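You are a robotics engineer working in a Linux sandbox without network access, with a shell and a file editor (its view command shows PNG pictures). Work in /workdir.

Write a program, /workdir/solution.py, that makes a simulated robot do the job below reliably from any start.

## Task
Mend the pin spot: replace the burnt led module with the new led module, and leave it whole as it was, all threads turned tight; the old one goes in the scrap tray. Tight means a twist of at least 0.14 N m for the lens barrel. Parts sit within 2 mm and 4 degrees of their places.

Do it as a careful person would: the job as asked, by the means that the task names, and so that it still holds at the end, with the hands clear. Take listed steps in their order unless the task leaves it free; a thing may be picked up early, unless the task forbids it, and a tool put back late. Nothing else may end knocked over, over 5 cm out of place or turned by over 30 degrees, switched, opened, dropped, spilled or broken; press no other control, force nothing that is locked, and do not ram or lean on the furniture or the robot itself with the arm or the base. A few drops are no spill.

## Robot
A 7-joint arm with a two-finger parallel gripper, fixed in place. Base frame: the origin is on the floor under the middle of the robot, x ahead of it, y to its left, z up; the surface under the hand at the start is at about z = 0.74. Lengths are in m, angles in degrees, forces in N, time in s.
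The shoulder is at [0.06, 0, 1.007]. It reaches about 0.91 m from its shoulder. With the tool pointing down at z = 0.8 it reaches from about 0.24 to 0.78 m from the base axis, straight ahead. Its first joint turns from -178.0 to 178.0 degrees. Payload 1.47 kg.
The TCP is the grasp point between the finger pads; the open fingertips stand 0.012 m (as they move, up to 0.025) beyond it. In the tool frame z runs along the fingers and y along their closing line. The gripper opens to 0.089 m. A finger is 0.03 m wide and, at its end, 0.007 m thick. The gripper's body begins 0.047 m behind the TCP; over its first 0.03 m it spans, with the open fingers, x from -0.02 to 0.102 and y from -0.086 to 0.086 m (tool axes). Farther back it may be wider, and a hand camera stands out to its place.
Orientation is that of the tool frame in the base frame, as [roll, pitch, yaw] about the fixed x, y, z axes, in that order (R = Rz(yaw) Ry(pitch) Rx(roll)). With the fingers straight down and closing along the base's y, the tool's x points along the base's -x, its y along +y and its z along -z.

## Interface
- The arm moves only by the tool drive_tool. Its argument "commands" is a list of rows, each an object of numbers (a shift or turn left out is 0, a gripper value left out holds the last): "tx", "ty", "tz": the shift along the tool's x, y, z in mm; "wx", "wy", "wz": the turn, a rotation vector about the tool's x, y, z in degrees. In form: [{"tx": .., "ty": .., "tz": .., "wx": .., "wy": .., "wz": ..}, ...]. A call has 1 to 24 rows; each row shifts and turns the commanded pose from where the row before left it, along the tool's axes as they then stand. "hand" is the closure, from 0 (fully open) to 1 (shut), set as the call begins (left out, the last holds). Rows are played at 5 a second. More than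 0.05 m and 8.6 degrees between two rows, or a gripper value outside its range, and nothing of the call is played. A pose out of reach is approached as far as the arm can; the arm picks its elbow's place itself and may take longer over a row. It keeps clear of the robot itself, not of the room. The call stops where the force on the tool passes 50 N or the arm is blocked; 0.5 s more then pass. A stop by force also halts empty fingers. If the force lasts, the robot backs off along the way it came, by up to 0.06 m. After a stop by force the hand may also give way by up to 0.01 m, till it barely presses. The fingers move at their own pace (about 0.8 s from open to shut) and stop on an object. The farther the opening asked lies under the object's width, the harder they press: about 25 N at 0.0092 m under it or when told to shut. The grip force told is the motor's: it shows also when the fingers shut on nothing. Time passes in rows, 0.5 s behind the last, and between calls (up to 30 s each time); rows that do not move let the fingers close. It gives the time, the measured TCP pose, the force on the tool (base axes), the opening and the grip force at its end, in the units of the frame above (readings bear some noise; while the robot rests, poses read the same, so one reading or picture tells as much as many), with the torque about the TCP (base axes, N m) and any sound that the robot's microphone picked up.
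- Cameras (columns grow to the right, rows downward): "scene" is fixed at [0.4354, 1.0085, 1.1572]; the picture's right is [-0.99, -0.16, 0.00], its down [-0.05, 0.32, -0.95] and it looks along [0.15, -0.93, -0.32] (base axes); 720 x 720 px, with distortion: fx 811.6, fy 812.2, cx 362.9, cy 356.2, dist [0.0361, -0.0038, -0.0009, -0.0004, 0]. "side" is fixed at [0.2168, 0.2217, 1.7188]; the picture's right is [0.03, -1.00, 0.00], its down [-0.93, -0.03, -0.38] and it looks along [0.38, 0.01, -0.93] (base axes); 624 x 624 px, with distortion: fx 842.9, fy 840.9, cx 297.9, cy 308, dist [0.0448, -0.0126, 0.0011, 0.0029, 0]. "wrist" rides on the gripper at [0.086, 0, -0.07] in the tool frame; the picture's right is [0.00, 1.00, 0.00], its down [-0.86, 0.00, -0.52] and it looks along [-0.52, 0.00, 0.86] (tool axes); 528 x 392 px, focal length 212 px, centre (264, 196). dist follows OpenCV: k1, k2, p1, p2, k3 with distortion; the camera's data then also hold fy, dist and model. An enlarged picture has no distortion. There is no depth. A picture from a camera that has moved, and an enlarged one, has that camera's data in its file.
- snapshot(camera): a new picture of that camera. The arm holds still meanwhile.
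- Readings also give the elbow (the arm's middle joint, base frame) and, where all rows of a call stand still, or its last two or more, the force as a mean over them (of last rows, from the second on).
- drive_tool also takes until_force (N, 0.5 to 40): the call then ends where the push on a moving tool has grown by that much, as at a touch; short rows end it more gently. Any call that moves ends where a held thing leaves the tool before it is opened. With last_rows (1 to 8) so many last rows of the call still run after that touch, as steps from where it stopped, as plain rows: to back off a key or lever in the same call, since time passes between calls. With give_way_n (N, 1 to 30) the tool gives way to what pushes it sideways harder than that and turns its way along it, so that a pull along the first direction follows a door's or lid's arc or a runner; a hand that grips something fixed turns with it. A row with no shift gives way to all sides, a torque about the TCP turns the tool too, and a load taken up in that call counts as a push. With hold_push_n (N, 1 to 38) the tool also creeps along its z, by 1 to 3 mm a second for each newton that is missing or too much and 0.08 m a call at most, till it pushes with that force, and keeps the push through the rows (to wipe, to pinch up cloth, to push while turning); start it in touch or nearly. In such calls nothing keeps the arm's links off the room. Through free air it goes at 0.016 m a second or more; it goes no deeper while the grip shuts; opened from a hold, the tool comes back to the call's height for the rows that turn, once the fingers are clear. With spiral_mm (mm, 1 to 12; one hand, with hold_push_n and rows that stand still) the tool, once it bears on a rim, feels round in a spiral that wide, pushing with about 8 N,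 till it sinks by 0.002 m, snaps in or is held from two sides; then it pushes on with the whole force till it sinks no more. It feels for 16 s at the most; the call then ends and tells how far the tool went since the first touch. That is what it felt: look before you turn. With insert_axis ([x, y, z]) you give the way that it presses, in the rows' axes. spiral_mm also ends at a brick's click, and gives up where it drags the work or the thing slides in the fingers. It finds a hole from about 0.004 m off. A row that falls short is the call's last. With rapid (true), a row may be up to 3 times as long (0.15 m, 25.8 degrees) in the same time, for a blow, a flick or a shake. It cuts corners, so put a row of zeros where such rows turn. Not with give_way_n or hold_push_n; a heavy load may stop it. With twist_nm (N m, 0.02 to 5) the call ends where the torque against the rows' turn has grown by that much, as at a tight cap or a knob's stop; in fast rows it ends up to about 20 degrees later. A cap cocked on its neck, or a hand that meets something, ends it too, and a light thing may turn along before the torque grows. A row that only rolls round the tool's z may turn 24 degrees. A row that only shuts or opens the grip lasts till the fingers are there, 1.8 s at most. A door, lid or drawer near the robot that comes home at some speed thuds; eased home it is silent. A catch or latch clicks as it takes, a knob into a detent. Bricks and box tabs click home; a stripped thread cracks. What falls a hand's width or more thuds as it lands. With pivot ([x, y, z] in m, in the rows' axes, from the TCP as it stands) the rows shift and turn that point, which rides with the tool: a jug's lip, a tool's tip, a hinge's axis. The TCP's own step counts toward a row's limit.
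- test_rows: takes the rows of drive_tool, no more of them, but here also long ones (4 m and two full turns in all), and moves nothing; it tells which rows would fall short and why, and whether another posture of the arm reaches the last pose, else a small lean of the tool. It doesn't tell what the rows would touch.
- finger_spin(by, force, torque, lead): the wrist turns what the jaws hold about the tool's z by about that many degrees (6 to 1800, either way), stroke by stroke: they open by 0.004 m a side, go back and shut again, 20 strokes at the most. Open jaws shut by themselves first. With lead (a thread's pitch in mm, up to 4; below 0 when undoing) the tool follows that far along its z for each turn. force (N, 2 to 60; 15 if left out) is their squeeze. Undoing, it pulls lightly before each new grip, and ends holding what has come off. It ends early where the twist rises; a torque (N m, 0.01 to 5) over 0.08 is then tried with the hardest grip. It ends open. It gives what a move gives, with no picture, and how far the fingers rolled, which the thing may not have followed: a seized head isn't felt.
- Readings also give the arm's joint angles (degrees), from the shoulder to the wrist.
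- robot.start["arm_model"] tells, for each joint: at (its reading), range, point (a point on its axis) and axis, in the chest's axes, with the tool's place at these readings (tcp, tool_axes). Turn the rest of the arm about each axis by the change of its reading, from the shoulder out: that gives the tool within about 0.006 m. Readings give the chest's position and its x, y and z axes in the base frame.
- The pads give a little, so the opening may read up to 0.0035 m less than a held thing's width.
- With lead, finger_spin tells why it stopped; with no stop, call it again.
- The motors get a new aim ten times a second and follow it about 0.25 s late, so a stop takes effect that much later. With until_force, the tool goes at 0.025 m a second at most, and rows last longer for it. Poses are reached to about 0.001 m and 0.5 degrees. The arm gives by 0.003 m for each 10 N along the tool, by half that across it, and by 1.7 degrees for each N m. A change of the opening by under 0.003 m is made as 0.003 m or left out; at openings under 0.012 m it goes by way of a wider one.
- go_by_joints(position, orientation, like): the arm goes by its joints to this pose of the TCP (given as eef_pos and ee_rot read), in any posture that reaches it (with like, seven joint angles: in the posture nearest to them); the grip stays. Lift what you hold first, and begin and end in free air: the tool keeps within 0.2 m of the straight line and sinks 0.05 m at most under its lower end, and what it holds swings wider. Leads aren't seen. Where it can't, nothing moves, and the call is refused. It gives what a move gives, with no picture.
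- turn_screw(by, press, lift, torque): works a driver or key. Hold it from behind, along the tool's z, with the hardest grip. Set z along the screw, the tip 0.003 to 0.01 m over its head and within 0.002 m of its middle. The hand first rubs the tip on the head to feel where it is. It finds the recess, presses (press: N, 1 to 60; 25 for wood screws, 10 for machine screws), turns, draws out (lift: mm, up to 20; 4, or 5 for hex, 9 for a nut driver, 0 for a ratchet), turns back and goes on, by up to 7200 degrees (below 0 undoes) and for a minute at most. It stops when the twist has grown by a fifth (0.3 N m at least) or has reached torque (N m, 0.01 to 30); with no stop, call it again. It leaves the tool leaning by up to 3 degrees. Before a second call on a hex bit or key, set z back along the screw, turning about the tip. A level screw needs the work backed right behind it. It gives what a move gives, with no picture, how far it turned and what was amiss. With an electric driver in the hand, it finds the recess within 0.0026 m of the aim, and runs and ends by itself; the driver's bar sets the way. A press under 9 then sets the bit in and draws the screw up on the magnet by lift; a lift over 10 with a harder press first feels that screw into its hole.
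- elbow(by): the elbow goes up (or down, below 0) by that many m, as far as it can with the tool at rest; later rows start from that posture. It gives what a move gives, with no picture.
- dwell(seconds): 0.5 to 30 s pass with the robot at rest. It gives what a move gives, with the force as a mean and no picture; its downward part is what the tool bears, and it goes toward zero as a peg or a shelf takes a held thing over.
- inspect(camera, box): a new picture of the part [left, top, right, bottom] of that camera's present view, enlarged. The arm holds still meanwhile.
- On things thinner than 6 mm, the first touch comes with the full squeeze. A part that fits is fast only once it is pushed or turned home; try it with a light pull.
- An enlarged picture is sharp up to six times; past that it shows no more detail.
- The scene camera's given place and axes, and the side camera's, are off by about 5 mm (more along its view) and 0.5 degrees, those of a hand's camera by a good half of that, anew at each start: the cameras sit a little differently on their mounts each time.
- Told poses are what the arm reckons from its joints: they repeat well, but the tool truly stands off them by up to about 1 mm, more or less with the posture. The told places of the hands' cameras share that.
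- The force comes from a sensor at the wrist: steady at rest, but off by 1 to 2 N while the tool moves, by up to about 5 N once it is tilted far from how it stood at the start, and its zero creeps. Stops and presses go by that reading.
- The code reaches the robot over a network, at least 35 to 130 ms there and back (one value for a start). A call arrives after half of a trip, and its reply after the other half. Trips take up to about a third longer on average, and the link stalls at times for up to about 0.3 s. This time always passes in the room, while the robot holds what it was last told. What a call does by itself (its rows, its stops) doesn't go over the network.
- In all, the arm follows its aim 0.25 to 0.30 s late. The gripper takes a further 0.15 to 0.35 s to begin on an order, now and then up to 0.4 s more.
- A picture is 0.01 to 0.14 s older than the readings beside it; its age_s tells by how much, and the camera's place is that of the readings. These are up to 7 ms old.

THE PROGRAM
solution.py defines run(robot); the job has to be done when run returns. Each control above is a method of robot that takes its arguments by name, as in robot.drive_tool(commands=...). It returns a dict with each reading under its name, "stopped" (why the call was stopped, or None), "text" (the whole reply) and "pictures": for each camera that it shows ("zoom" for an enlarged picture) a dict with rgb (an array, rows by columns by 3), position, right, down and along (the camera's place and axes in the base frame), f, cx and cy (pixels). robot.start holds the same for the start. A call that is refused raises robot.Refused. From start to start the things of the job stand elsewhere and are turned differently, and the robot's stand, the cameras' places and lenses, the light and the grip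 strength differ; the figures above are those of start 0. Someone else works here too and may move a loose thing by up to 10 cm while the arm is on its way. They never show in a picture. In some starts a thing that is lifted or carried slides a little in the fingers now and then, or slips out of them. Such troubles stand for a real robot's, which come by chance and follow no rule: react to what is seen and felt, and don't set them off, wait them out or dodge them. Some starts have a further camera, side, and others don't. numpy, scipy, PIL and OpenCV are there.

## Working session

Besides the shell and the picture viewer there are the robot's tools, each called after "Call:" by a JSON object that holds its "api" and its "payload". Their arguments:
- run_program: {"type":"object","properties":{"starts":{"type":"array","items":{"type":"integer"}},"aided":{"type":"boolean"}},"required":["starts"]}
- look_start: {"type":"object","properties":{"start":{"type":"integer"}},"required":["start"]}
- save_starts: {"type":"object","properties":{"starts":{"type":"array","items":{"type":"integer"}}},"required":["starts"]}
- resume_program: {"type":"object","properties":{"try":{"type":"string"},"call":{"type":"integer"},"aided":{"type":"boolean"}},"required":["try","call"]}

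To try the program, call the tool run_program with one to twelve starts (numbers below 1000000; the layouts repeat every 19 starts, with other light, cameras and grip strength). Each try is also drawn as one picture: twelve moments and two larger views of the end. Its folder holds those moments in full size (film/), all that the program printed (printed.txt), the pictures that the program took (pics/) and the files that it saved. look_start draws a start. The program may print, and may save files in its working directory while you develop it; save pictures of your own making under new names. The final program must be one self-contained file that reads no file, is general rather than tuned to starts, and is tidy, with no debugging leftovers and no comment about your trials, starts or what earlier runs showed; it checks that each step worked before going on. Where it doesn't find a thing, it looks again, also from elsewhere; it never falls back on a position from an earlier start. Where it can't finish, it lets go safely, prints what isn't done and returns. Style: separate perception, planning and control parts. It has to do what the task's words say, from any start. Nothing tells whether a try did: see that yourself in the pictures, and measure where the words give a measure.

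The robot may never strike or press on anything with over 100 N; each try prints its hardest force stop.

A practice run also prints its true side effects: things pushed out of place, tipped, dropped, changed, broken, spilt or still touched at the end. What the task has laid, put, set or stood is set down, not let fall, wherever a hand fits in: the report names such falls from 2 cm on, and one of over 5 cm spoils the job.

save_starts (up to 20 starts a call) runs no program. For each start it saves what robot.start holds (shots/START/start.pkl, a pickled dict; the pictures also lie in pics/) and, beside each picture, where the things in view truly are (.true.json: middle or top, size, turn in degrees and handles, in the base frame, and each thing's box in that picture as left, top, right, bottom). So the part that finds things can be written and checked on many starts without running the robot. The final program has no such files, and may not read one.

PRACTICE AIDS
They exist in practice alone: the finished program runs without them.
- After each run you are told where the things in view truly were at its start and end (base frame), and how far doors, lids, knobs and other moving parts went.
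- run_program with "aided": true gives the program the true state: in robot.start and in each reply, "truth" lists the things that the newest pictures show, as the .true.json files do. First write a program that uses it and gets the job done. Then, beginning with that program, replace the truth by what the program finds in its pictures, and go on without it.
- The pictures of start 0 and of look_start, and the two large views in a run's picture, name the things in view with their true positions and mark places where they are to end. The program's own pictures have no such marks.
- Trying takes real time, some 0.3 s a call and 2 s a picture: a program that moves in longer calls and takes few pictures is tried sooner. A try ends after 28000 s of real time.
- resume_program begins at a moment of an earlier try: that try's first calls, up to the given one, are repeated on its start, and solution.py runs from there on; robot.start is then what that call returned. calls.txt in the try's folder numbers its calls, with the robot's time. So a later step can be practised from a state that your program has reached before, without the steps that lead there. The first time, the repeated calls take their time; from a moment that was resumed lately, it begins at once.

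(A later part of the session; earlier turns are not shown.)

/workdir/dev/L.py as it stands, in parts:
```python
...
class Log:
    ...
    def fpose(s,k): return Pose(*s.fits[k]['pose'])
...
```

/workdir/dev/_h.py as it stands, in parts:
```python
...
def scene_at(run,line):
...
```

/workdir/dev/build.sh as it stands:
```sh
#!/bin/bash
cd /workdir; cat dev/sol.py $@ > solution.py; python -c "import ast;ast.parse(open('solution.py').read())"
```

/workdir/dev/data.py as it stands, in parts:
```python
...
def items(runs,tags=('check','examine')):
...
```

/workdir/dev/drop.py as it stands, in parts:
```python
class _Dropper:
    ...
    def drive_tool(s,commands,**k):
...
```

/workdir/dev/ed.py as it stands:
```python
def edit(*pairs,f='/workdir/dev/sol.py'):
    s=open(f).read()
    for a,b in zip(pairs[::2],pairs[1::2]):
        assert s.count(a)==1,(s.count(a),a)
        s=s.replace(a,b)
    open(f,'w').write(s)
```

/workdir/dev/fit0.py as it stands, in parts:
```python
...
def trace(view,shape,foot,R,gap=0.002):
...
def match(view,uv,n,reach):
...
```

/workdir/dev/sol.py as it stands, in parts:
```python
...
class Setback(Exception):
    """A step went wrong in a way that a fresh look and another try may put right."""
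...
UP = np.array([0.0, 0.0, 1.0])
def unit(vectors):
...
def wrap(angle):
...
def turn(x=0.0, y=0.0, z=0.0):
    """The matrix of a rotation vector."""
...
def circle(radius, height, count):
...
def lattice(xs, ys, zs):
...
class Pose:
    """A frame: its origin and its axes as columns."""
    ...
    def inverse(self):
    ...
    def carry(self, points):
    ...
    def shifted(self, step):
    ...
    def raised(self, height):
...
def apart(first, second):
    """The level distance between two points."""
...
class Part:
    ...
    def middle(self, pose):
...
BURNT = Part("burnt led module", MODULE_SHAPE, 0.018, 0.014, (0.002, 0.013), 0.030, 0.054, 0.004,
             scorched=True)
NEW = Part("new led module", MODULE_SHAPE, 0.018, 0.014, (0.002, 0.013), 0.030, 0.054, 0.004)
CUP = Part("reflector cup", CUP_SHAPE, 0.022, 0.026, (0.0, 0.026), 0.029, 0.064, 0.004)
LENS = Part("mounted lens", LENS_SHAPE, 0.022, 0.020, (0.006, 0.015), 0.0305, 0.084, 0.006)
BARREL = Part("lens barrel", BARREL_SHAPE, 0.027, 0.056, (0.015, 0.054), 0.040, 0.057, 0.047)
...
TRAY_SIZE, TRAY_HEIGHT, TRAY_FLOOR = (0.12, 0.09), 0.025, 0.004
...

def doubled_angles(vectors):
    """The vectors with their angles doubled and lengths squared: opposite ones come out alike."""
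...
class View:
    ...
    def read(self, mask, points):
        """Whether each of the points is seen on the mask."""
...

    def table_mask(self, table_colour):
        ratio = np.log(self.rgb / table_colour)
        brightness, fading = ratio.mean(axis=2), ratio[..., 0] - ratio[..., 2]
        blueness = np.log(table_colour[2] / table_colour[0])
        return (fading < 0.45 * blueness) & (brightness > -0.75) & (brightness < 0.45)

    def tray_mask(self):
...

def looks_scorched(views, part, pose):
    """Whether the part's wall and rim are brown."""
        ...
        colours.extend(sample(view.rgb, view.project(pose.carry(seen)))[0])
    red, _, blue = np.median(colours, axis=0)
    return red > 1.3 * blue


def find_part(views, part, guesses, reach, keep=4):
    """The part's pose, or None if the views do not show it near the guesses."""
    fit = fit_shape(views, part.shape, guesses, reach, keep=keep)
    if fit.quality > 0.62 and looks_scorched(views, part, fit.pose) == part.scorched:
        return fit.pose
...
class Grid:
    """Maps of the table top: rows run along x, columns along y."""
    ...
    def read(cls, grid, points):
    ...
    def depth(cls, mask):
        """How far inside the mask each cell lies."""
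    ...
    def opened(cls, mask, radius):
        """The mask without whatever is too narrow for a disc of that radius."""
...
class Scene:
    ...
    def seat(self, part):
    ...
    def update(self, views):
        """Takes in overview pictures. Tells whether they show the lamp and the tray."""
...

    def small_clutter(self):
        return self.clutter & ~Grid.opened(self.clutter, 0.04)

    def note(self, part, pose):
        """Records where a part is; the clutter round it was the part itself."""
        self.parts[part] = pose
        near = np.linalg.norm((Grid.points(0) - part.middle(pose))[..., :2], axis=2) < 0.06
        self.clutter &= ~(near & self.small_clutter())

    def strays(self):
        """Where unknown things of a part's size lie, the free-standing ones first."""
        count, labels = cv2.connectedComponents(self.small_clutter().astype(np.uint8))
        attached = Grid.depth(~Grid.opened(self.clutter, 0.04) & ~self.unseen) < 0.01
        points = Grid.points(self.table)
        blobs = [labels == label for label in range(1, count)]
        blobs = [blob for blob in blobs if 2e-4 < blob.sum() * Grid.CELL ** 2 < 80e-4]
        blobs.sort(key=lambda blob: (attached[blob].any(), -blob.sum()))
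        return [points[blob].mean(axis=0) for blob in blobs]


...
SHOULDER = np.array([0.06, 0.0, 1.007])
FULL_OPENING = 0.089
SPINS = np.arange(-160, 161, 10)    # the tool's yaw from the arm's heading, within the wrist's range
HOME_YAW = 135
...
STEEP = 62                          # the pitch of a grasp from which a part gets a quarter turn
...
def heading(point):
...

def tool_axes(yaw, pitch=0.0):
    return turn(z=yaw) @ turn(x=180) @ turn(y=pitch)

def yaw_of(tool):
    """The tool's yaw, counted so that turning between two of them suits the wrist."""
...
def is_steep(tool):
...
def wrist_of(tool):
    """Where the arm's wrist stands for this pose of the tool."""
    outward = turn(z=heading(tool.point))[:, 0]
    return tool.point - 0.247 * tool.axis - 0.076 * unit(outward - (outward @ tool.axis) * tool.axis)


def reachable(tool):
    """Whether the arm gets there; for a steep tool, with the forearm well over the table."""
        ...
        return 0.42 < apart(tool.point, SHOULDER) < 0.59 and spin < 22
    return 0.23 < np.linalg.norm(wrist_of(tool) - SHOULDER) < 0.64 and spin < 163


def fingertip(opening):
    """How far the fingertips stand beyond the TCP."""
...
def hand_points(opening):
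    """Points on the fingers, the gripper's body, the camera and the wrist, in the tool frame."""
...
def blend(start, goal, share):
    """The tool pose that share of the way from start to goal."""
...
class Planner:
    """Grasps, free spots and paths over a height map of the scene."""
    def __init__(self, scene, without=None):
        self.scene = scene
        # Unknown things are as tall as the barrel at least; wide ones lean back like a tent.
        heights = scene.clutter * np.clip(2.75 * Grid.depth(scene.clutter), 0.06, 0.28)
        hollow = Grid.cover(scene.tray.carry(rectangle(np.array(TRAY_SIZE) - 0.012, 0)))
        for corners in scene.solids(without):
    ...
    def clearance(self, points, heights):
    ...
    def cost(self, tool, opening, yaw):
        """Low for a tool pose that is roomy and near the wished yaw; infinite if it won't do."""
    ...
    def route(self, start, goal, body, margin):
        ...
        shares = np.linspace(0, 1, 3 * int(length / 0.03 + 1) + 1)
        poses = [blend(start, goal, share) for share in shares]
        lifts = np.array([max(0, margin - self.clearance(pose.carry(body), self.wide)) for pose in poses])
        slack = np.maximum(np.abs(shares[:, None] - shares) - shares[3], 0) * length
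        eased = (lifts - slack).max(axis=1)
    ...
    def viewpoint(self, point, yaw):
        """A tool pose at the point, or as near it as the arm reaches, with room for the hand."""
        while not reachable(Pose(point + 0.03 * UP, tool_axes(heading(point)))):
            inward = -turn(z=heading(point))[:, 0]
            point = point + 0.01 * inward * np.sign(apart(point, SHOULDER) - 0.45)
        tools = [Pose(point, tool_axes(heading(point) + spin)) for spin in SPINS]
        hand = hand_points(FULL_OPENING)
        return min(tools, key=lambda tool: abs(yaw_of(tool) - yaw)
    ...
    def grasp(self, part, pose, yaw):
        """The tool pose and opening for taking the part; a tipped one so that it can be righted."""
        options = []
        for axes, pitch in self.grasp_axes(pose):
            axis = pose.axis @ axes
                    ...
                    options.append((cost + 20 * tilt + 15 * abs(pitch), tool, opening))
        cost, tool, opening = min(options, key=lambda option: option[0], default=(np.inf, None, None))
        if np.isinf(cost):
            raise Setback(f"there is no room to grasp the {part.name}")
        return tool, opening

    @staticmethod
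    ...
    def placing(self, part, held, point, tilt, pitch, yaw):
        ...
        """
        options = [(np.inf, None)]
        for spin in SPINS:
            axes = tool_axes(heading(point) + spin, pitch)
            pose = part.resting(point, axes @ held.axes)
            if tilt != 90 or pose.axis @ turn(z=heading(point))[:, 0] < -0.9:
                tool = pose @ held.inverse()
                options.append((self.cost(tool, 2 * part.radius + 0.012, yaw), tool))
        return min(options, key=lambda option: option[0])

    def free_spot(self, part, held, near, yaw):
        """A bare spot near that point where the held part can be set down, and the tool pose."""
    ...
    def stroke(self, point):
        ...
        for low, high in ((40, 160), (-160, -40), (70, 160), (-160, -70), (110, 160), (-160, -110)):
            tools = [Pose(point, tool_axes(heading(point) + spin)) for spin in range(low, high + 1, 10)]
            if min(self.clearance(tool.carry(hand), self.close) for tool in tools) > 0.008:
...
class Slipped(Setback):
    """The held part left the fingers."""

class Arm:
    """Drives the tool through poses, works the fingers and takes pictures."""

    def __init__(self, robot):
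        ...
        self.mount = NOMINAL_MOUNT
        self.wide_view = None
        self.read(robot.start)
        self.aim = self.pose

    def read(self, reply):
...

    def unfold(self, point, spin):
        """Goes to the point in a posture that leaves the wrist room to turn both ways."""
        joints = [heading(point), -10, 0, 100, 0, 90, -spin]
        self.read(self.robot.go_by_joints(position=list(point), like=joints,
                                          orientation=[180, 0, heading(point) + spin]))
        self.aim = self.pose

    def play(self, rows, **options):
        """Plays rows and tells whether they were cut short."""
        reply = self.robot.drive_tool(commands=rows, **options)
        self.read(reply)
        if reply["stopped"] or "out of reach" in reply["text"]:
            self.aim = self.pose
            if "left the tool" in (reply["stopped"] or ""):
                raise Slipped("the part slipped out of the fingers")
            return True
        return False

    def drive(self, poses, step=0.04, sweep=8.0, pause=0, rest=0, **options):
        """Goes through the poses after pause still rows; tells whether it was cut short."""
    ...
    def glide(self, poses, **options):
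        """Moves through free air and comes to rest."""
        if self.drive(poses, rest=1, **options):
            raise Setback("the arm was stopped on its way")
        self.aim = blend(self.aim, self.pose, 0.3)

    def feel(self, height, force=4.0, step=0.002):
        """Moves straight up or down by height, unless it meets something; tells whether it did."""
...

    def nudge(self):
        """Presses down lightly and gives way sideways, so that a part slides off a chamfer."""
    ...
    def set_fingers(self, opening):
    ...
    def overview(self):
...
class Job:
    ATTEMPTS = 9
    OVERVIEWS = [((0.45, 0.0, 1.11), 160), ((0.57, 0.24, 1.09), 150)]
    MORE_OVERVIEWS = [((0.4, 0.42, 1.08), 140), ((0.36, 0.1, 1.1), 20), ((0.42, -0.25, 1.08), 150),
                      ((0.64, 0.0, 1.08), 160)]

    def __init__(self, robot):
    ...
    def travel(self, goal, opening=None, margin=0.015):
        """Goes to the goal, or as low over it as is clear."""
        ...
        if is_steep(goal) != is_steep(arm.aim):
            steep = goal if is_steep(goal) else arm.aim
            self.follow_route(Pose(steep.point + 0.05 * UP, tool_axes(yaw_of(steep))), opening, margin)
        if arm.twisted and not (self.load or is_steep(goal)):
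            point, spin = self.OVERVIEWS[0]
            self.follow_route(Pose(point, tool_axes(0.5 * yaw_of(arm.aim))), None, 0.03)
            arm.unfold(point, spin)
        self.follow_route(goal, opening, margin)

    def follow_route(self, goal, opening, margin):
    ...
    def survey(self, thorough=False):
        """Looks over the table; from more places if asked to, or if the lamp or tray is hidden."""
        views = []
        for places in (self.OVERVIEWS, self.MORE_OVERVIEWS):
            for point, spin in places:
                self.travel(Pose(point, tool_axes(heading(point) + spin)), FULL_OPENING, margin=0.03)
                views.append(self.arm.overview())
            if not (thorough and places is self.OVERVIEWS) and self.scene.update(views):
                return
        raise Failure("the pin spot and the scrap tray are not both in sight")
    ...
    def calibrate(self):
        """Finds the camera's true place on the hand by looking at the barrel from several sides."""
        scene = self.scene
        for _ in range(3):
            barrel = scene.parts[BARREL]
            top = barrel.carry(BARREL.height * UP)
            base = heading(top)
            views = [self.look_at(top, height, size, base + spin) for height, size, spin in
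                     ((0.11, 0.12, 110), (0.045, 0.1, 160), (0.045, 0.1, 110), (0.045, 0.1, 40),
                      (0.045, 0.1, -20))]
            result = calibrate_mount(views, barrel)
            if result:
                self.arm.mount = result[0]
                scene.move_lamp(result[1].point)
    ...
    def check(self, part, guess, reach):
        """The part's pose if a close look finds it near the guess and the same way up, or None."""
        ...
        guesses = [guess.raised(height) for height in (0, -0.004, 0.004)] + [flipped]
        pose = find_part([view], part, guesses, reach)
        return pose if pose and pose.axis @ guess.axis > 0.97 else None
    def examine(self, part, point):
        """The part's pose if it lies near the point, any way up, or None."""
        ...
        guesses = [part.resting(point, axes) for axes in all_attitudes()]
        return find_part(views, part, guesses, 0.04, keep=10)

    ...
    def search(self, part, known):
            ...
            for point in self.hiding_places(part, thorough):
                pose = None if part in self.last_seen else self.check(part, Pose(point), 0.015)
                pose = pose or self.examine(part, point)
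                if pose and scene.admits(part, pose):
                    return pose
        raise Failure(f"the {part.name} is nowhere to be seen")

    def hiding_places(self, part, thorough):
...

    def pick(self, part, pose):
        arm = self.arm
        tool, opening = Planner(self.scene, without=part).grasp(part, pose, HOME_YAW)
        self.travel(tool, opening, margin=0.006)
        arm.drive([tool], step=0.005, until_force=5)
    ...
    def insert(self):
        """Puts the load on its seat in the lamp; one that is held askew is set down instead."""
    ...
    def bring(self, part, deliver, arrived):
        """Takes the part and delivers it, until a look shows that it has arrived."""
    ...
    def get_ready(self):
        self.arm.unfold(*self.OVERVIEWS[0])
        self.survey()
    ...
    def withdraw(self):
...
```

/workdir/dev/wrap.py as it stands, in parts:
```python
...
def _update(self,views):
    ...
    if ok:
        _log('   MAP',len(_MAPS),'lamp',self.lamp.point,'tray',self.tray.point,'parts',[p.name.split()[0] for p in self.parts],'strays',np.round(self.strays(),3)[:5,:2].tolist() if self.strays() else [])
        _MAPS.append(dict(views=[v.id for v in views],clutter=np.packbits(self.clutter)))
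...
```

```bash
cd /workdir/dev; cp sol.py sol_v1.py; python - <<'E'
from ed import edit
edit(
# colours
'''    def table_mask(self, table_colour):
        ratio = np.log(self.rgb / table_colour)
        brightness, fading = ratio.mean(axis=2), ratio[..., 0] - ratio[..., 2]
        blueness = np.log(table_colour[2] / table_colour[0])
        return (fading < 0.45 * blueness) & (brightness > -0.75) & (brightness < 0.45)
''','''    def table_mask(self, table_colour):
        brightness = np.log(self.rgb / table_colour).mean(axis=2)
        return (warmth(self.rgb, table_colour) < 0.21) & (brightness > -0.75) & (brightness < 0.45)
''',
'''def doubled_angles(vectors):''','''def warmth(colours, table_colour):
    """How much redder than the blue table the colours are: about 0.5 for grey, 1 for brown."""
    ratio = np.log(colours / table_colour)
    return ratio[..., 0] - ratio[..., 2]


def doubled_angles(vectors):''',
'''def looks_scorched(views, part, pose):''','''def looks_scorched(views, part, pose, table_colour):''',
'''    red, _, blue = np.median(colours, axis=0)
    return red > 1.3 * blue
''','''    return warmth(np.median(colours, axis=0), table_colour) > 0.72
''',
'''def find_part(views, part, guesses, reach, keep=4):''','''def find_part(views, part, guesses, reach, table_colour, keep=4):''',
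'''looks_scorched(views, part, fit.pose) == part.scorched:''','''looks_scorched(views, part, fit.pose, table_colour) == part.scorched:''',
'''find_part([view], part, guesses, reach)''','''find_part([view], part, guesses, reach, self.scene.table_colour)''',
'''find_part(views, part, guesses, 0.04, keep=10)''','''find_part(views, part, guesses, 0.04, self.scene.table_colour, keep=10)''',
# clutter
'''    def small_clutter(self):
        return self.clutter & ~Grid.opened(self.clutter, 0.04)
''','''    def wide_clutter(self):
        return self.clutter & Grid.opened(self.clutter, 0.04)
''',
'''        near = np.linalg.norm((Grid.points(0) - part.middle(pose))[..., :2], axis=2) < 0.06
        self.clutter &= ~(near & self.small_clutter())
''','''        distance = np.linalg.norm((Grid.points(0) - part.middle(pose))[..., :2], axis=2)
        self.clutter &= distance > np.where(self.wide_clutter(), part.radius, 0.06)
''',
'''        """Where unknown things of a part's size lie, the free-standing ones first."""
        count, labels = cv2.connectedComponents(self.small_clutter().astype(np.uint8))
        attached = Grid.depth(~Grid.opened(self.clutter, 0.04) & ~self.unseen) < 0.01
        points = Grid.points(self.table)
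        blobs = [labels == label for label in range(1, count)]
        blobs = [blob for blob in blobs if 2e-4 < blob.sum() * Grid.CELL ** 2 < 80e-4]
        blobs.sort(key=lambda blob: (attached[blob].any(), -blob.sum()))
        return [points[blob].mean(axis=0) for blob in blobs]
''','''        """Where unknown things of a part's size lie: the free-standing ones, and the others."""
        wide = self.wide_clutter()
        count, labels = cv2.connectedComponents((self.clutter & ~wide).astype(np.uint8))
        border = Grid.depth(~wide & ~self.unseen) < 0.01
        points, free, attached = Grid.points(self.table), [], []
        for blob in sorted((labels == label for label in range(1, count)), key=np.sum, reverse=True):
            if 2e-4 < blob.sum() * Grid.CELL ** 2 < 80e-4:
                (attached if border[blob].any() else free).append(points[blob].mean(axis=0))
        return free, attached
''',
'''        # Unknown things are as tall as the barrel at least; wide ones lean back like a tent.
        heights = scene.clutter * np.clip(2.75 * Grid.depth(scene.clutter), 0.06, 0.28)
''','''        # Small unknown things may be as tall as the barrel; wide ones lean back like a tent.
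        heights = np.where(scene.wide_clutter(), np.minimum(2.75 * Grid.depth(scene.clutter), 0.28),
                           0.06 * scene.clutter)
''',
# reach
'''def tool_axes(yaw, pitch=0.0):''','''def outward(point):
    return turn(z=heading(point))[:, 0]


def tool_axes(yaw, pitch=0.0):''',
'''    outward = turn(z=heading(tool.point))[:, 0]
    return tool.point - 0.247 * tool.axis - 0.076 * unit(outward - (outward @ tool.axis) * tool.axis)
''','''    ahead = outward(tool.point)
    return tool.point - 0.247 * tool.axis - 0.076 * unit(ahead - (ahead @ tool.axis) * tool.axis)


def stretch(tool):
    return np.linalg.norm(wrist_of(tool) - SHOULDER)
''',
'''    return 0.23 < np.linalg.norm(wrist_of(tool) - SHOULDER) < 0.64 and spin < 163
''','''    return 0.23 < stretch(tool) < MOST_STRETCH and spin < 163


def posture(tool):
    """Rough joint angles for the tool pose, with the elbow up and the wrist not turned over."""
    elbow, wrist = (135, -30) if is_steep(tool) else (100, 90)
    return [heading(tool.point), 0, 0, elbow, 0, wrist, heading(tool.point) - yaw_of(tool)]
''',
'''FULL_OPENING = 0.089
''','''MOST_STRETCH = 0.64
FULL_OPENING = 0.089
''',
'''        poses = [blend(start, goal, share) for share in shares]
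        lifts = np.array([max(0, margin - self.clearance(pose.carry(body), self.wide)) for pose in poses])
''','''
        def lift(pose):
            return max(0, margin - self.clearance(pose.carry(body), self.wide))

        def drawn_in(pose):
            while stretch(pose.raised(lift(pose))) > MOST_STRETCH and apart(pose.point, SHOULDER) > 0.5:
                pose = pose.shifted(-0.005 * outward(pose.point))
            return pose

        poses = [start] + [drawn_in(blend(start, goal, share)) for share in shares[1:-1]] + [goal]
        lifts = np.array([lift(pose) for pose in poses])
''',
'''            inward = -turn(z=heading(point))[:, 0]
            point = point + 0.01 * inward * np.sign(apart(point, SHOULDER) - 0.45)
''','''            point = point + 0.01 * outward(point) * np.sign(0.45 - apart(point, SHOULDER))
''',
# placing
'''            if tilt != 90 or pose.axis @ turn(z=heading(point))[:, 0] < -0.9:
                tool = pose @ held.inverse()
                options.append((self.cost(tool, 2 * part.radius + 0.012, yaw), tool))
''','''            if tilt != 90 or pose.axis @ outward(point) < -0.9:
                tool = pose @ held.inverse()
                tips = tool.carry(hand_points(opening))[:, 2].min() - self.scene.table
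                tool = tool.raised(np.clip(0.0015 - tips, 0, 0.008))
                options.append((self.cost(tool, opening, yaw), tool))
''',
'''        options = [(np.inf, None)]
        for spin in SPINS:
''','''        options, opening = [(np.inf, None)], 2 * part.radius + 0.012
        for spin in SPINS:
''',
'''        """The tool pose and opening for taking the part; a tipped one so that it can be righted."""
        options = []
''','''        """The tool pose and opening for taking the part, or None if there is no room for it.

        A part that has tipped is taken so that it can be righted.
        """
        options = [(np.inf, None, None)]
''',
'''        cost, tool, opening = min(options, key=lambda option: option[0], default=(np.inf, None, None))
        if np.isinf(cost):
            raise Setback(f"there is no room to grasp the {part.name}")
        return tool, opening
''','''        cost, tool, opening = min(options, key=lambda option: option[0])
        return (tool, opening) if np.isfinite(cost) else None

    def drag(self, part, pose):
        """The tool pose for pressing on a part that is hemmed in, and the shift toward more room."""
        heights = pose.carry(part.shape.hull)[:, 2]
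        level = heights.min() - self.scene.table
        point = np.r_[part.middle(pose)[:2], heights.max() + fingertip(0)]
        tool = min((Pose(point, tool_axes(heading(point) + spin)) for spin in SPINS),
                   key=lambda tool: self.cost(tool, 0, HOME_YAW))
        if level > TRAY_HEIGHT or np.isinf(self.cost(tool, 0, HOME_YAW)):
            raise Setback(f"there is no room to grasp the {part.name}")
        shifts = circle(0.03, 0, 24)
        room = Grid.read(Grid.depth(self.close < level + 0.004), point + shifts)
        return tool, shifts[np.argmax(room - 0.2 * shifts @ outward(point))]
''',
# arm
'''class Arm:
    """Drives''','''class OutOfReach(Setback):
    """The arm does not get to a pose."""


class Arm:
    """Drives''',
'''    def unfold(self, point, spin):
        """Goes to the point in a posture that leaves the wrist room to turn both ways."""
        joints = [heading(point), -10, 0, 100, 0, 90, -spin]
        self.read(self.robot.go_by_joints(position=list(point), like=joints,
                                          orientation=[180, 0, heading(point) + spin]))
        self.aim = self.pose

    def play(self, rows, **options):
        """Plays rows and tells whether they were cut short."""
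        reply = self.robot.drive_tool(commands=rows, **options)
        self.read(reply)
        if reply["stopped"] or "out of reach" in reply["text"]:
            self.aim = self.pose
            if "left the tool" in (reply["stopped"] or ""):
                raise Slipped("the part slipped out of the fingers")
            return True
        return False
''','''    def cut_short(self, reply):
        """Takes in the reply to a move and tells whether the move ended early."""
        self.read(reply)
        self.stop = reply["stopped"] or ""
        if not (self.stop or "out of reach" in reply["text"]):
            return False
        self.aim = self.pose
        if "left the tool" in self.stop:
            raise Slipped("the part slipped out of the fingers")
        return True

    def swing(self, pose):
        """Goes to the pose by the joints, into a posture that leaves the wrist room both ways."""
        angles = Rotation.from_matrix(pose.axes).as_euler("xyz", degrees=True)
        if self.cut_short(self.robot.go_by_joints(position=list(pose.point), orientation=list(angles),
                                                  like=posture(pose))):
            raise Setback("the arm was stopped on its way")
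        self.aim = self.pose

    def play(self, rows, **options):
        return self.cut_short(self.robot.drive_tool(commands=rows, **options))
''',
'''        self.wide_view = None
        self.read(robot.start)
''','''        self.wide_view = None
        self.stop = ""
        self.read(robot.start)
''',
'''        if self.drive(poses, rest=1, **options):
            raise Setback("the arm was stopped on its way")
''','''        if self.drive(poses, rest=1, **options):
            if self.stop:
                raise Setback("the arm was stopped on its way")
            raise OutOfReach("the arm does not reach that far")
''',
'''    def nudge(self):''','''    def rub(self, shift):
        """Moves level by shift while pressing down lightly."""
        self.drive([self.aim.shifted(shift)], step=0.003, pause=2, hold_push_n=3)
        self.aim = self.pose

    def nudge(self):''',
# travel
'''            steep = goal if is_steep(goal) else arm.aim
            self.follow_route(Pose(steep.point + 0.05 * UP, tool_axes(yaw_of(steep))), opening, margin)
        if arm.twisted and not (self.load or is_steep(goal)):
            point, spin = self.OVERVIEWS[0]
            self.follow_route(Pose(point, tool_axes(0.5 * yaw_of(arm.aim))), None, 0.03)
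            arm.unfold(point, spin)
''','''            # The wrist has to pass its straight position, which only a move by the joints does well.
            place = (goal if is_steep(goal) else arm.aim).point
            gate = SHOULDER * [1, 1, 0] + 0.53 * outward(place) + (self.scene.table + 0.18) * UP
            before, after = (Pose(gate, tool_axes(heading(gate), STEEP * is_steep(tool)))
                             for tool in (arm.aim, goal))
            self.follow_route(before, opening, 0.03)
            arm.swing(after)
        elif arm.twisted and not is_steep(goal):
            self.follow_route(Pose(HOME.point, tool_axes(0.5 * yaw_of(arm.aim))), None, 0.03)
            arm.swing(HOME)
''',
'''    OVERVIEWS = [((0.45, 0.0, 1.11), 160), ((0.57, 0.24, 1.09), 150)]
    MORE_OVERVIEWS = [((0.4, 0.42, 1.08), 140), ((0.36, 0.1, 1.1), 20), ((0.42, -0.25, 1.08), 150),
                      ((0.64, 0.0, 1.08), 160)]
''','',
'''def yaw_of(tool):''','''def pointing_down(point, spin):
    return Pose(point, tool_axes(heading(point) + spin))


HOME = pointing_down((0.45, 0.0, 1.11), 160)
OVERVIEWS = [HOME, pointing_down((0.57, 0.24, 1.09), 150)]
MORE_OVERVIEWS = [pointing_down((0.4, 0.42, 1.08), 140), pointing_down((0.36, 0.1, 1.1), 20),
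                  pointing_down((0.42, -0.25, 1.08), 150), pointing_down((0.64, 0.0, 1.08), 160)]


def yaw_of(tool):''',
'''        for places in (self.OVERVIEWS, self.MORE_OVERVIEWS):
            for point, spin in places:
                self.travel(Pose(point, tool_axes(heading(point) + spin)), FULL_OPENING, margin=0.03)
                views.append(self.arm.overview())
            if not (thorough and places is self.OVERVIEWS) and self.scene.update(views):
''','''        for tools in (OVERVIEWS, MORE_OVERVIEWS):
            for tool in tools:
                self.travel(tool, FULL_OPENING, margin=0.03)
                views.append(self.arm.overview())
            if not (thorough and tools is OVERVIEWS) and self.scene.update(views):
''',
'''        self.arm.unfold(*self.OVERVIEWS[0])''','''        self.arm.swing(HOME)''',
'''            point, spin = self.OVERVIEWS[0]
            self.travel(Pose(point, tool_axes(heading(point) + spin)), FULL_OPENING, margin=0.03)
        except''','''            self.travel(HOME, FULL_OPENING, margin=0.03)
        except''',
'''        while not reachable(Pose(point + 0.03 * UP, tool_axes(heading(point)))):''','''        while not reachable(pointing_down(point + 0.03 * UP, 0)):''',
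'''        tools = [Pose(point, tool_axes(heading(point) + spin)) for spin in SPINS]
        hand''','''        tools = [pointing_down(point, spin) for spin in SPINS]
        hand''',
'''        tool = min((Pose(point, tool_axes(heading(point) + spin)) for spin in SPINS),
                   key=lambda tool: self.cost(tool, 0, HOME_YAW))''','''        tools = [pointing_down(point, spin) for spin in SPINS]
        tool = min(tools, key=lambda tool: self.cost(tool, 0, HOME_YAW))''',
'''[Pose(point, tool_axes(heading(point) + spin)) for spin in range(low, high + 1, 10)]''','''[pointing_down(point, spin) for spin in range(low, high + 1, 10)]''',
# search
'''                pose = None if part in self.last_seen else self.check(part, Pose(point), 0.015)
                pose = pose or self.examine(part, point)
                if pose''','''                try:
                    pose = None if part in self.last_seen else self.check(part, Pose(point), 0.015)
                    pose = pose or self.examine(part, point)
                except OutOfReach:
                    continue
                if pose''',
'''        scene = self.scene
        places = [point for point in scene.strays() if 0.2 < apart(point, SHOULDER) < 0.82][:6 if thorough else 2]
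        if part in self.last_seen:
            below = self.last_seen[part] * [1, 1, 0] + scene.table * UP
            if apart(below, scene.lamp.point) < 0.07:
                places.insert(0, scene.seat(part).point)
            places.append(below)
        if thorough:
            places += [scene.tray.point, *scene.lamp.carry(circle(0.065, 0, 6))]
        return places
''','''        """Points near which the part may lie, the likeliest first."""
        scene = self.scene
        free, nooks = scene.strays()
        nooks += [*scene.tray.carry(lattice([-0.025, 0.025], 0, 0)), *scene.lamp.carry(circle(0.06, 0, 6))]
        origin = scene.lamp.point
        if part in self.last_seen:
            origin = self.last_seen[part] * [1, 1, 0] + scene.table * UP
            nooks.append(scene.seat(part).point if apart(origin, scene.lamp.point) < 0.04 else origin)
        nooks = [point for point in nooks if thorough or apart(point, origin) < 0.2]
        places = free + sorted(nooks, key=lambda point: apart(point, origin))
        return [point for point in places if 0.2 < apart(point, SHOULDER) < 0.82]
''',
# pick
'''    def pick(self, part, pose):
        arm = self.arm
        tool, opening = Planner(self.scene, without=part).grasp(part, pose, HOME_YAW)
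        self.travel''','''    def drag(self, part, pose):
        """Draws a part that is hemmed in toward open ground with the closed fingertips."""
        arm = self.arm
        tool, shift = Planner(self.scene, without=part).drag(part, pose)
        self.travel(tool, 0.0, margin=0.006)
        if arm.feel(tool.point[2] - arm.aim.point[2] - 0.7 * part.height, force=2):
            arm.rub(shift)
        arm.feel(tool.point[2] - arm.aim.point[2] + 0.015, force=8, step=0.005)
        self.scene.parts[part] = pose.shifted(shift)

    def pick(self, part, pose):
        arm = self.arm
        grasp = Planner(self.scene, without=part).grasp(part, pose, HOME_YAW)
        if grasp is None:
            self.drag(part, pose)
            raise Setback(f"the {part.name} had to be drawn clear first")
        tool, opening = grasp
        self.travel''',
'''    ATTEMPTS = 9
''','''    ATTEMPTS = 12
''')
edit("np.round(self.strays(),3)[:5,:2].tolist() if self.strays() else [])","[np.round(np.array(s).reshape(-1,3),2)[:5,:2].tolist() for s in self.strays()])",f='/workdir/dev/wrap.py')
E
cat > _i.py <<'E'
from _h import *
l,sc,views,fk=scene_at('019_start28',317)
pose=l.fpose(fk); tool=Pose([0.6538,0.1871,0.771],Rotation.from_euler('xyz',[171.2,3.6,165.6],degrees=True).as_matrix())
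held=tool.inverse()@pose
s,t=Planner(sc).free_spot(CUP,held,tool.point,160); print(s,t.point,t.tilt)
for run,line,part in (('019_start25',321,LENS),('019_start30',171,BURNT)):
    l,sc,views,fk=scene_at(run,line); print(sc.strays()); pose=l.fpose(fk); sc.note(part,pose); pl=Planner(sc,without=part)
    g=pl.grasp(part,pose,135); print(g and (g[0].point,yaw_of(g[0]),g[0].tilt,g[1]))
    t,s=pl.drag(part,pose); print(t.point,yaw_of(t),s)
E
python _i.py; cat twist.py; cat flip.py
```

```text
[0.52  0.105 0.74 ] [0.5166 0.1073 0.7669] 159.85242663234996
([array([0.6974, 0.7873, 0.74  ])], [array([0.7579, 0.1514, 0.74  ]), array([0.774 , 0.0157, 0.74  ])])
(array([0.7589, 0.1484, 0.7711]), np.float64(171.95552123359448), np.float64(176.77535572040853), 0.06)

def _main(robot):
    arm=Arm(robot); arm.grip(BARREL); t=arm.pose; y0=yaw_of(t); idle=arm.torque[2]
    def go(a):
        arm.drive([Pose(t.point+UP*THREAD_LEAD*a/360,tool_axes(y0+a))],rest=2); return round(a,1),round(float(wrap(yaw_of(arm.pose)-y0)),1),round(float(arm.torque[2]-idle),2)
    if y0<100:
        print('undo from the start',[go(a)[1:] for a in np.arange(1.5,60,3)]); return
    a=0; o=[]
    while a>-40:
        a-=1.5; o.append(go(a))
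        if o[-1][2]>0.4: break
    print('on',[x[1:] for x in o])
    a0=a
    print('undo',[go(a)[1:] for a in np.arange(a0+1.5,a0+25,3)])
    print('on',[go(a)[1:] for a in np.arange(a0+21,a0-1,-3)])
    print('over',[go(a)[1:] for a in np.arange(a0,a0-9,-.75)])

def _mirror(part):
    h=part.height*1000; s=part.shape
    sh=Shape([p*[1,-1]+[0,h+0.3] for p in s.profiles],s.rings*[1,-1]+[0,h],[(r,h-b,h-a) for r,a,b in s.walls])
    grip={0.014:0.028,0.026:0.029,0.020:0.028,0.056:0.040}[part.height]
    return Part('flipped '+part.name,sh,part.radius,part.height,(part.height-part.wall[1],part.height-part.wall[0]),grip,part.seat,part.entry,part.scorched)
def _main(robot):
    job=Job(robot); job.get_ready(); job.take_apart(); sc=job.scene
    job.bring(BURNT,job.park,job.is_parked)
    for spin in (150,90,30): job.look_at(sc.seat(NEW).point,0.06,0.1,heading(sc.lamp.point)+spin)
    for part in (CUP,NEW,LENS,BURNT,BARREL):
        try:
            pose=job.locate(part); F=_mirror(part); pose=pose@Pose(part.height*UP,turn(y=180))
            del sc.parts[part]; sc.parts[F]=pose
            for stage in range(3):
                _log('STAGE',part.name,stage,pose.point,pose.axis)
                job.pick(F,pose); _log('HELD',job.held.point,job.held.axis); job.park(); pose=sc.parts[F]
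                _log('LEFT',pose.point,pose.axis)
                m=F.middle(pose)
                views=[job.look_at(m,h,size,heading(m)+spin) for spin,h,size in ((150,0.08,0.12),(90,0.05,0.1),(10,0.08,0.12),(-70,0.05,0.1))]
                f=fit_shape(views,F.shape,[pose],0.03); pose=sc.parts[F]=f.pose
                if pose.tilt<10: break
        except (Setback,Failure) as e:
            _log('TROUBLE',e); print(e)
            if job.load: job.arm.feel(-0.2,force=3); job.release()Traceback (most recent call last):
  File "/workdir/dev/_i.py", line 9, in <module>
    t,s=pl.drag(part,pose); print(t.point,yaw_of(t),s)
        ~~~~~~~^^^^^^^^^^^
  File "/workdir/dev/sol.py", line 818, in drag
    raise Setback(f"there is no room to grasp the {part.name}")
sol.Setback: there is no room to grasp the mounted lens
```

```bash
cd /workdir/dev; python - <<'E'
from ed import edit
edit('''        point = np.r_[part.middle(pose)[:2], heights.max() + fingertip(0)]
        tools = [pointing_down(point, spin) for spin in SPINS]
        tool = min(tools, key=lambda tool: self.cost(tool, 0, HOME_YAW))
        if level > TRAY_HEIGHT or np.isinf(self.cost(tool, 0, HOME_YAW)):
''','''        point = np.r_[part.middle(pose)[:2], heights.max()]
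        tools = [Pose(point, tool_axes(heading(point) + spin, pitch)) @ Pose(-fingertip(0) * UP)
                 for spin in SPINS for pitch in (0, -15)]
        tool = min(tools, key=lambda tool: self.cost(tool, 0, HOME_YAW) - 10 * tool.tilt)
        if level > TRAY_HEIGHT or np.isinf(self.cost(tool, 0, HOME_YAW)):
''')
E
python _i.py
cat > steep.py <<'E'

def _main(robot):
    job=Job(robot); arm=job.arm; arm.swing(HOME); job.survey()
    for r,h in ((0.43,-20),(0.58,-25),(0.44,30),(0.5,55),(0.5,-5)):
        p=SHOULDER*[1,1,0]+turn(z=h)[:,0]*r+UP*0.79
        for spin in (-20,15):
            try:
                job.travel(Pose(p,tool_axes(h+spin,STEEP)),0.06); _log('STEEP',r,h,spin,arm.pose.point-p,arm.joints)
                job.travel(Pose(p,tool_axes(h+spin,-28)),0.06); _log('UPRIGHT',r,h,spin,arm.pose.point-p,arm.joints)
            except Setback as e: _log('TROUBLE',e)
    job.withdraw()
E
./build.sh dev/wrap.py dev/steep.py
```

```text
[0.52  0.105 0.74 ] [0.5166 0.1073 0.7669] 159.85242663234996
([array([0.6974, 0.7873, 0.74  ])], [array([0.7579, 0.1514, 0.74  ]), array([0.774 , 0.0157, 0.74  ])])
(array([0.7589, 0.1484, 0.7711]), np.float64(171.95552123359448), np.float64(176.77535572040853), 0.06)Traceback (most recent call last):
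  File "/workdir/dev/_i.py", line 9, in <module>
    t,s=pl.drag(part,pose); print(t.point,yaw_of(t),s)
        ~~~~~~~^^^^^^^^^^^
  File "/workdir/dev/sol.py", line 819, in drag
    raise Setback(f"there is no room to grasp the {part.name}")
sol.Setback: there is no room to grasp the mounted lens
```

Call:
{"api": "run_program", "payload": {"starts": [32], "aided": true}}

```text
start 32: the program ran to its end; ended at 172 s after 70 calls; force stops 0; side effects: none; picture: runs/023_start32/film.png
truly, at the start (base frame, m): new led module middle [0.704, -0.023, 0.747], turned -83.0 degrees; reflector cup middle [0.64, 0.1, 0.817], turned -90.0 degrees; mounted lens middle [0.64, 0.1, 0.834], turned -90.0 degrees; lens barrel middle [0.64, 0.1, 0.819], turned -90.0 degrees; burnt led module middle [0.64, 0.1, 0.801], turned -90.0 degrees; scrap top [0.542, -0.097, 0.744], turned 90.0 degrees; pin spot body middle [0.64, 0.1, 0.769], turned -90.0 degrees; scrap tray middle [0.542, -0.097, 0.752], turned 90.0 degrees
truly, at the end (base frame, m): new led module middle [0.704, -0.023, 0.747], turned -83.0 degrees; reflector cup middle [0.64, 0.1, 0.817], turned -90.0 degrees; mounted lens middle [0.64, 0.1, 0.834], turned -90.0 degrees; lens barrel middle [0.64, 0.1, 0.819], turned -90.0 degrees; burnt led module middle [0.64, 0.1, 0.801], turned -90.0 degrees; scrap top [0.542, -0.097, 0.744], turned 90.0 degrees; scrap tray middle [0.542, -0.097, 0.752], turned 90.0 degrees; pin spot body middle [0.64, 0.1, 0.769], turned -90.0 degrees
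```

```bash
cd /workdir/dev; grep "STEEP\|UPRIGHT\|TROUBLE\|PRINT\|Trace" ../runs/023_start32/trace.txt | cut -c1-200; sed -n '6,14p' ../runs/023_start32/trace.txt | grep -v TRUE | sed -E 's/ F \[[^]]*\] Tz [^ ]* w [^ ]* [^ ]*//' | cut -c1-220
cat > _i.py <<'E'
from _h import *
for run,line,part in (('019_start25',321,LENS),('019_start30',171,BURNT)):
    l,sc,views,fk=scene_at(run,line); pose=l.fpose(fk); sc.note(part,pose); pl=Planner(sc,without=part)
    g=pl.grasp(part,pose,135); print(g and (g[0].point,yaw_of(g[0]),g[0].tilt,g[1]))
    heights = pose.carry(part.shape.hull)[:, 2]; point = np.r_[part.middle(pose)[:2], heights.max()]
    for spin in (-160,160):
      for pitch in (0,-15):
        t=Pose(point, tool_axes(heading(point) + spin, pitch)) @ Pose(-fingertip(0) * UP)
        P=t.carry(hand_points(0)); c=P[:,2]-0.74-Grid.read(pl.close,P); print(spin,pitch,stretch(t),c.min(),hand_points(0)[c.argmin()],pl.cost(t,0,135))
    try: t,s=pl.drag(part,pose); print(t.point,yaw_of(t),s)
    except Setback as e: print(e)
E
python _i.py
```

```text
STEEP 0.43 -20 -20 [ 0.0003 -0.0002  0.014 ] [-4.9, 38.9, 5.7, 157.3, 37.3, -77.0, 7.8]
UPRIGHT 0.43 -20 -20 [-0.0011  0.0004  0.0151] [-0.7, 28.7, -26.0, 108.7, 18.9, 74.2, 3.3]
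STEEP 0.43 -20 15 [-0.0009 -0.0005  0.0003] [-29.9, 42.5, -5.9, 157.7, -27.9, -81.3, -6.2]
UPRIGHT 0.43 -20 15 [-0.001   0.0004  0.0004] [3.7, 30.3, -23.3, 108.8, 5.3, 70.7, -17.5]
STEEP 0.58 -25 -20 [-0.0001 -0.0002 -0.0002] [-9.2, 46.1, -0.9, 128.7, 37.0, -57.5, -3.2]
UPRIGHT 0.58 -25 -20 [-0.0003 -0.0003  0.0325] [-17.9, 59.5, -22.5, 52.0, 24.5, 99.7, 8.2]
STEEP 0.58 -25 15 [-0.0005 -0.0006 -0.0006] [-34.4, 45.6, -2.6, 131.0, -28.2, -60.0, 3.8]
UPRIGHT 0.58 -25 15 [ 0.0003 -0.0004 -0.0004] [-12.7, 62.4, -20.7, 52.0, 10.4, 95.2, -18.8]
STEEP 0.44 30 -20 [ 0.0006 -0.0012  0.    ] [43.4, 42.7, 5.8, 154.3, 35.5, -78.4, 7.2]
UPRIGHT 0.44 30 -20 [-0.0011  0.     -0.0002] [49.2, 32.4, -26.1, 106.1, 20.7, 74.1, 2.0]
STEEP 0.44 30 15 [-0.0002  0.0001  0.0008] [20.5, 42.1, -5.8, 156.2, -27.7, -79.7, -5.7]
UPRIGHT 0.44 30 15 [0.     0.0001 0.0007] [55.1, 32.3, -25.3, 106.1, 6.9, 71.7, -18.7]
STEEP 0.5 55 -20 [-0.0006 -0.0003  0.    ] [69.5, 42.7, 2.9, 144.3, 35.6, -69.0, 2.8]
UPRIGHT 0.5 55 -20 [-0.0014 -0.0007 -0.0003] [37.3, 41.4, 18.4, 89.4, -3.3, 77.9, 20.6]
STEEP 0.5 55 15 [-0.0007  0.001   0.0004] [45.0, 42.1, -2.8, 146.4, -26.1, -70.5, -2.2]
UPRIGHT 0.5 55 15 [-0.0006  0.0001 -0.0012] [41.5, 42.5, 21.3, 87.9, -18.8, 81.0, -1.1]
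STEEP 0.5 -5 -20 [-0.0016 -0.0008 -0.0002] [8.4, 42.5, 3.7, 144.5, 35.2, -69.1, 2.0]
UPRIGHT 0.5 -5 -20 [-0.0004  0.0008  0.0329] [-23.7, 38.4, 19.7, 88.6, -3.1, 81.3, 20.9]
STEEP 0.5 -5 15 [ 0.0004 -0.0012  0.0056] [-15.1, 41.1, -3.3, 146.8, -26.6, -70.1, -2.2]
UPRIGHT 0.5 -5 15 [-0.0002  0.0004  0.0009] [-18.6, 42.5, 21.4, 87.6, -18.5, 81.5, -1.4]
2 follow_route<travel<survey 2 {'hand': 0.0} 3.7 [0.4499, -0.0004, 1.1099] [179.9, 0.1, 160.1]   J [15.9, -17.2, -13.1, 110.6, -3.8, 86.1, -156.5]
4 follow_route<travel<survey 7 {'hand': 0.0} 6.1 [0.5708, 0.2396, 1.0892] [179.8, -0.1, 175.2]   J [26.1, 18.7, -1.4, 72.9, 0.6, 88.4, -150.5]
   MAP 0 lamp [0.645 0.095 0.74 ] tray [ 0.545 -0.105  0.74 ] parts ['burnt', 'reflector', 'mounted', 'lens'] strays [[[0.71, -0.03]], [[0.7, -0.41], [0.96, -0.59], [0.76, 0.25]]]
6 follow_route<travel 24 {'hand': 0.33} 12.8 [0.5624, -0.0134, 0.9882] [-180.0, 0.0, 57.9]   J [15.5, 5.8, -17.8, 106.8, 1.9, 67.8, -60.8]
7 follow_route<travel 17 {'hand': 0.33} 16.8 [0.5574, -0.1823, 0.922] [-179.9, 0.3, -20.3]   J [10.5, 16.5, -33.8, 106.8, 10.5, 60.2, -7.2]
(array([0.7589, 0.1484, 0.7711]), np.float64(171.95552123359448), np.float64(176.77535572040853), 0.06)
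-160 0 0.6400993173775361 -0.05178399904592901 [-0.02  -0.086 -0.047] inf
-160 -15 0.576146298947788 -0.008490083654162262 [-0.0075 -0.0187 -0.005 ] inf
160 0 0.6400993173775361 -0.023409001281103126 [-0.015 -0.015  0.009] inf
160 -15 0.576146298947788 -0.0200719023839403 [-0.015  0.015  0.009] inf
there is no room to grasp the mounted lens
None
-160 0 0.49586884665770575 0.026890368004377718 [ 0.015 -0.015  0.009] 296.4981887857018
-160 -15 0.4310793138888348 0.022462895548464923 [ 0.015 -0.015  0.009] 296.4981887857018
160 0 0.49586884665770575 0.026890368004377718 [-0.015 -0.015  0.009] 23.501811214298186
160 -15 0.43107931388883486 0.03200808270036892 [0.015 0.    0.025] 23.501811214298158
[ 0.63   -0.0149  0.8009] 138.5018112142982 [-0.026  0.015  0.   ]
```

```bash
cd /workdir/dev; python - <<'E'
from ed import edit
edit('''        heights = np.where(scene.wide_clutter(), np.minimum(2.75 * Grid.depth(scene.clutter), 0.28),
                           0.06 * scene.clutter)
''','''        tent = Grid.depth(~scene.wide_clutter()) < 0.04
        heights = np.where(tent, np.minimum(2.75 * Grid.depth(scene.clutter), 0.28), 0.06 * scene.clutter)
''')
E
python _i.py | grep -v "^-160"; cat > resume.py <<'E'

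def _main(robot):
    job=Job(robot); arm=job.arm; sc=job.scene
    arm.drive([],pause=8); arm.set_fingers(min(0.089,arm.opening+0.03)); arm.feel(0.06,force=8,step=0.01)
    at=arm.pose.point.copy()
    job.survey()
    body=np.array(_T['pin spot body']['centre']); sc.lamp=Pose(np.r_[body[:2],0.74],sc.lamp.axes); sc.parts={}
    arm.mount=Pose(*_MOUNTS[min(_MOUNTS,key=lambda k:np.linalg.norm(np.array(k)-np.r_[body[:2],_T['scrap tray']['centre'][:2]]))])
    lost=None
    for p in (BURNT,NEW,CUP,LENS,BARREL):
        t=_T[p.name]; c=np.array(t['centre']); job.last_seen[p]=c
        if p.name==_LOST[min(_MOUNTS,key=lambda k:np.linalg.norm(np.array(k)-np.r_[body[:2],_T['scrap tray']['centre'][:2]]))]: job.last_seen[p]=at; lost=p
        else: sc.parts[p]=Pose(c-UP*p.height/2)
    try:
        if lost is BURNT: job.scrap_burnt_module()
        else: job.bring(lost,job.insert,job.is_seated)
        print('done')
    except Failure as e: print(e)
    job.withdraw()
E
python - <<'E'
from L import *
import re
M={};LO={}
for s,name,n in ((25,'mounted lens',272),(28,'reflector cup',251),(29,'mounted lens',295),(30,'burnt led module',153),(32,'mounted lens',294)):
    l=Log(f'019_start{s}'); v=l.d['views'][-1]; t=v['truth']
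    k=tuple(t['pin spot body']['centre'][:2]+t['scrap tray']['centre'][:2]); M[k]=(v['mount'][0].tolist(),v['mount'][1].tolist()); LO[k]=name
    T=open(f'/workdir/runs/019_start{s}/trace.txt').read().split('\n')
    print(s,[x[:70] for x in T[n-1:n+7] if re.match(r'\d+ ',x)])
open('resume.py','a').write(f'_MOUNTS={{k:(a,np.array(b)) for k,(a,b) in {M!r}.items()}}\n_LOST={LO!r}\n')
E
./build.sh dev/wrap.py dev/resume.py; grep -n "" ../runs/019_start30/calls.txt | sed -n '128,138p' | cut -c1-120
```

```text
(array([0.7589, 0.1484, 0.7711]), np.float64(171.95552123359448), np.float64(176.77535572040853), 0.06)
160 0 0.6400993173775361 0.020590997377792353 [-0.015  0.     0.025] inf
160 -15 0.576146298947788 0.011961658088514904 [ 0.105  0.05  -0.047] 36.96043575362714
[0.7536 0.1492 0.7847] 171.96043575362714 [-0.03  0.    0.  ]
None
160 0 0.49586884665770575 0.026890368004377718 [-0.015 -0.015  0.009] 23.501811214298186
160 -15 0.43107931388883486 0.03200808270036892 [0.015 0.    0.025] 23.501811214298158
[ 0.63   -0.0149  0.8009] 138.5018112142982 [-0.026  0.015  0.   ]
25 ['230 follow_route<travel<approach 9  409.5 [0.6502, 0.2545, 0.8838] [-1', "231 follow_route<travel<approach 4 {'hand': 0.44} 411.5 [0.6779, 0.210", '232 follow_route<travel<approach 4  413.0 [0.6779, 0.2101, 0.876] [-17']
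28 ['213 follow_route<travel<insert 1  377.2 [0.6103, 0.2299, 0.8514] [180.', "214 follow_route<travel<insert 2 {'hand': 0.44} 378.8 [0.5905, 0.249, ", '215 follow_route<travel<insert 4  380.4 [0.5905, 0.249, 0.8439] [-179.', '216 recover<put_together 8  382.7 [0.5905, 0.2489, 0.8439] [-179.9, 0.']
29 ['241 follow_route<travel<approach 7  428.2 [0.6092, 0.2197, 0.8607] [18', "242 follow_route<travel<approach 4 {'hand': 0.44} 429.7 [0.6239, 0.139", '243 follow_route<travel<approach 4  431.1 [0.624, 0.139, 0.886] [179.9', '244 recover<put_together 8  433.4 [0.6241, 0.139, 0.886] [179.9, -0.2,']
30 ['129 follow_route<travel<approach 1  210.4 [0.5897, 0.1993, 0.8438] [-1', "130 follow_route<travel<approach 4 {'hand': 0.53} 212.3 [0.6104, 0.089", '131 follow_route<travel<approach 4  213.8 [0.6104, 0.0893, 0.8202] [-1']
32 ['244 follow_route<travel<approach 11  406.8 [0.6698, 0.1186, 0.8864] [1', "245 follow_route<travel<approach 4 {'hand': 0.44} 408.2 [0.681, 0.0633", '246 follow_route<travel<approach 4  409.6 [0.681, 0.0635, 0.876] [179.', '247 recover<put_together 8  411.9 [0.681, 0.0635, 0.876] [179.9, 0.0, ']
128:128 209.6 s drive_tool
129:129 210.4 s drive_tool
130:130 212.3 s drive_tool
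131:131 213.8 s drive_tool
132:132 215.9 s drive_tool
133:133 217.4 s drive_tool
134:134 219.2 s drive_tool
135:135 222.8 s drive_tool
136:136 222.8 s snapshot
137:137 225.6 s drive_tool
138:138 225.7 s snapshot
```

Call:
{"api": "resume_program", "payload": {"try": "019_start30", "call": 131, "aided": true}}

```text
start 30: the program ran to its end; ended at 306 s after 52 calls; force stops 0; side effects: none; picture: runs/024_start30/film.png
truly, at the start (base frame, m): new led module middle [0.636, 0.046, 0.747], turned -162.0 degrees; reflector cup middle [0.59, 0.2, 0.817], turned -90.0 degrees; mounted lens middle [0.59, 0.2, 0.834], turned -90.0 degrees; lens barrel middle [0.59, 0.2, 0.819], turned -90.0 degrees; burnt led module middle [0.59, 0.2, 0.801], turned -90.0 degrees; scrap top [0.61, -0.09, 0.744], turned -102.0 degrees; pin spot body middle [0.59, 0.2, 0.769], turned -90.0 degrees
truly, at the end (base frame, m): new led module middle [0.636, 0.046, 0.747], turned -162.0 degrees; reflector cup middle [0.52, 0.06, 0.753], turned -93.0 degrees; mounted lens middle [0.446, 0.195, 0.75], turned -94.0 degrees; lens barrel middle [0.596, 0.345, 0.768], turned -87.0 degrees; burnt led module middle [0.609, -0.094, 0.751], turned 174.0 degrees; scrap top [0.61, -0.091, 0.744], turned -102.0 degrees; scrap tray middle [0.61, -0.091, 0.752], turned -102.0 degrees; pin spot body middle [0.59, 0.2, 0.769], turned -90.0 degrees
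Trying again: the burnt led module had to be drawn clear first.
done
```

Call:
{"api": "resume_program", "payload": {"try": "019_start25", "call": 232, "aided": true}}

```text
start 25: the program ran to its end; ended at 576 s after 77 calls; force stops 0; side effects: none; picture: runs/025_start25/film.png
truly, at the start (base frame, m): new led module middle [0.533, 0.09, 0.747], turned -78.0 degrees; reflector cup middle [0.64, 0.25, 0.817], turned -90.0 degrees; mounted lens middle [0.64, 0.25, 0.834], turned -90.0 degrees; lens barrel middle [0.64, 0.25, 0.819], turned -90.0 degrees; burnt led module middle [0.64, 0.25, 0.801], turned -90.0 degrees; scrap top [0.632, -0.018, 0.744], turned -92.0 degrees; scrap tray middle [0.632, -0.018, 0.752], turned -92.0 degrees
truly, at the end (base frame, m): new led module middle [0.64, 0.25, 0.801], turned -91.0 degrees; reflector cup middle [0.64, 0.25, 0.817], turned -113.0 degrees; mounted lens middle [0.64, 0.251, 0.834], turned -114.0 degrees; lens barrel middle [0.49, 0.257, 0.768], turned -90.0 degrees; burnt led module middle [0.635, -0.02, 0.751], turned -75.0 degrees; scrap top [0.632, -0.018, 0.744], turned -92.0 degrees; scrap tray middle [0.632, -0.018, 0.752], turned -92.0 degrees
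Trying again: the mounted lens had to be drawn clear first.
done
```

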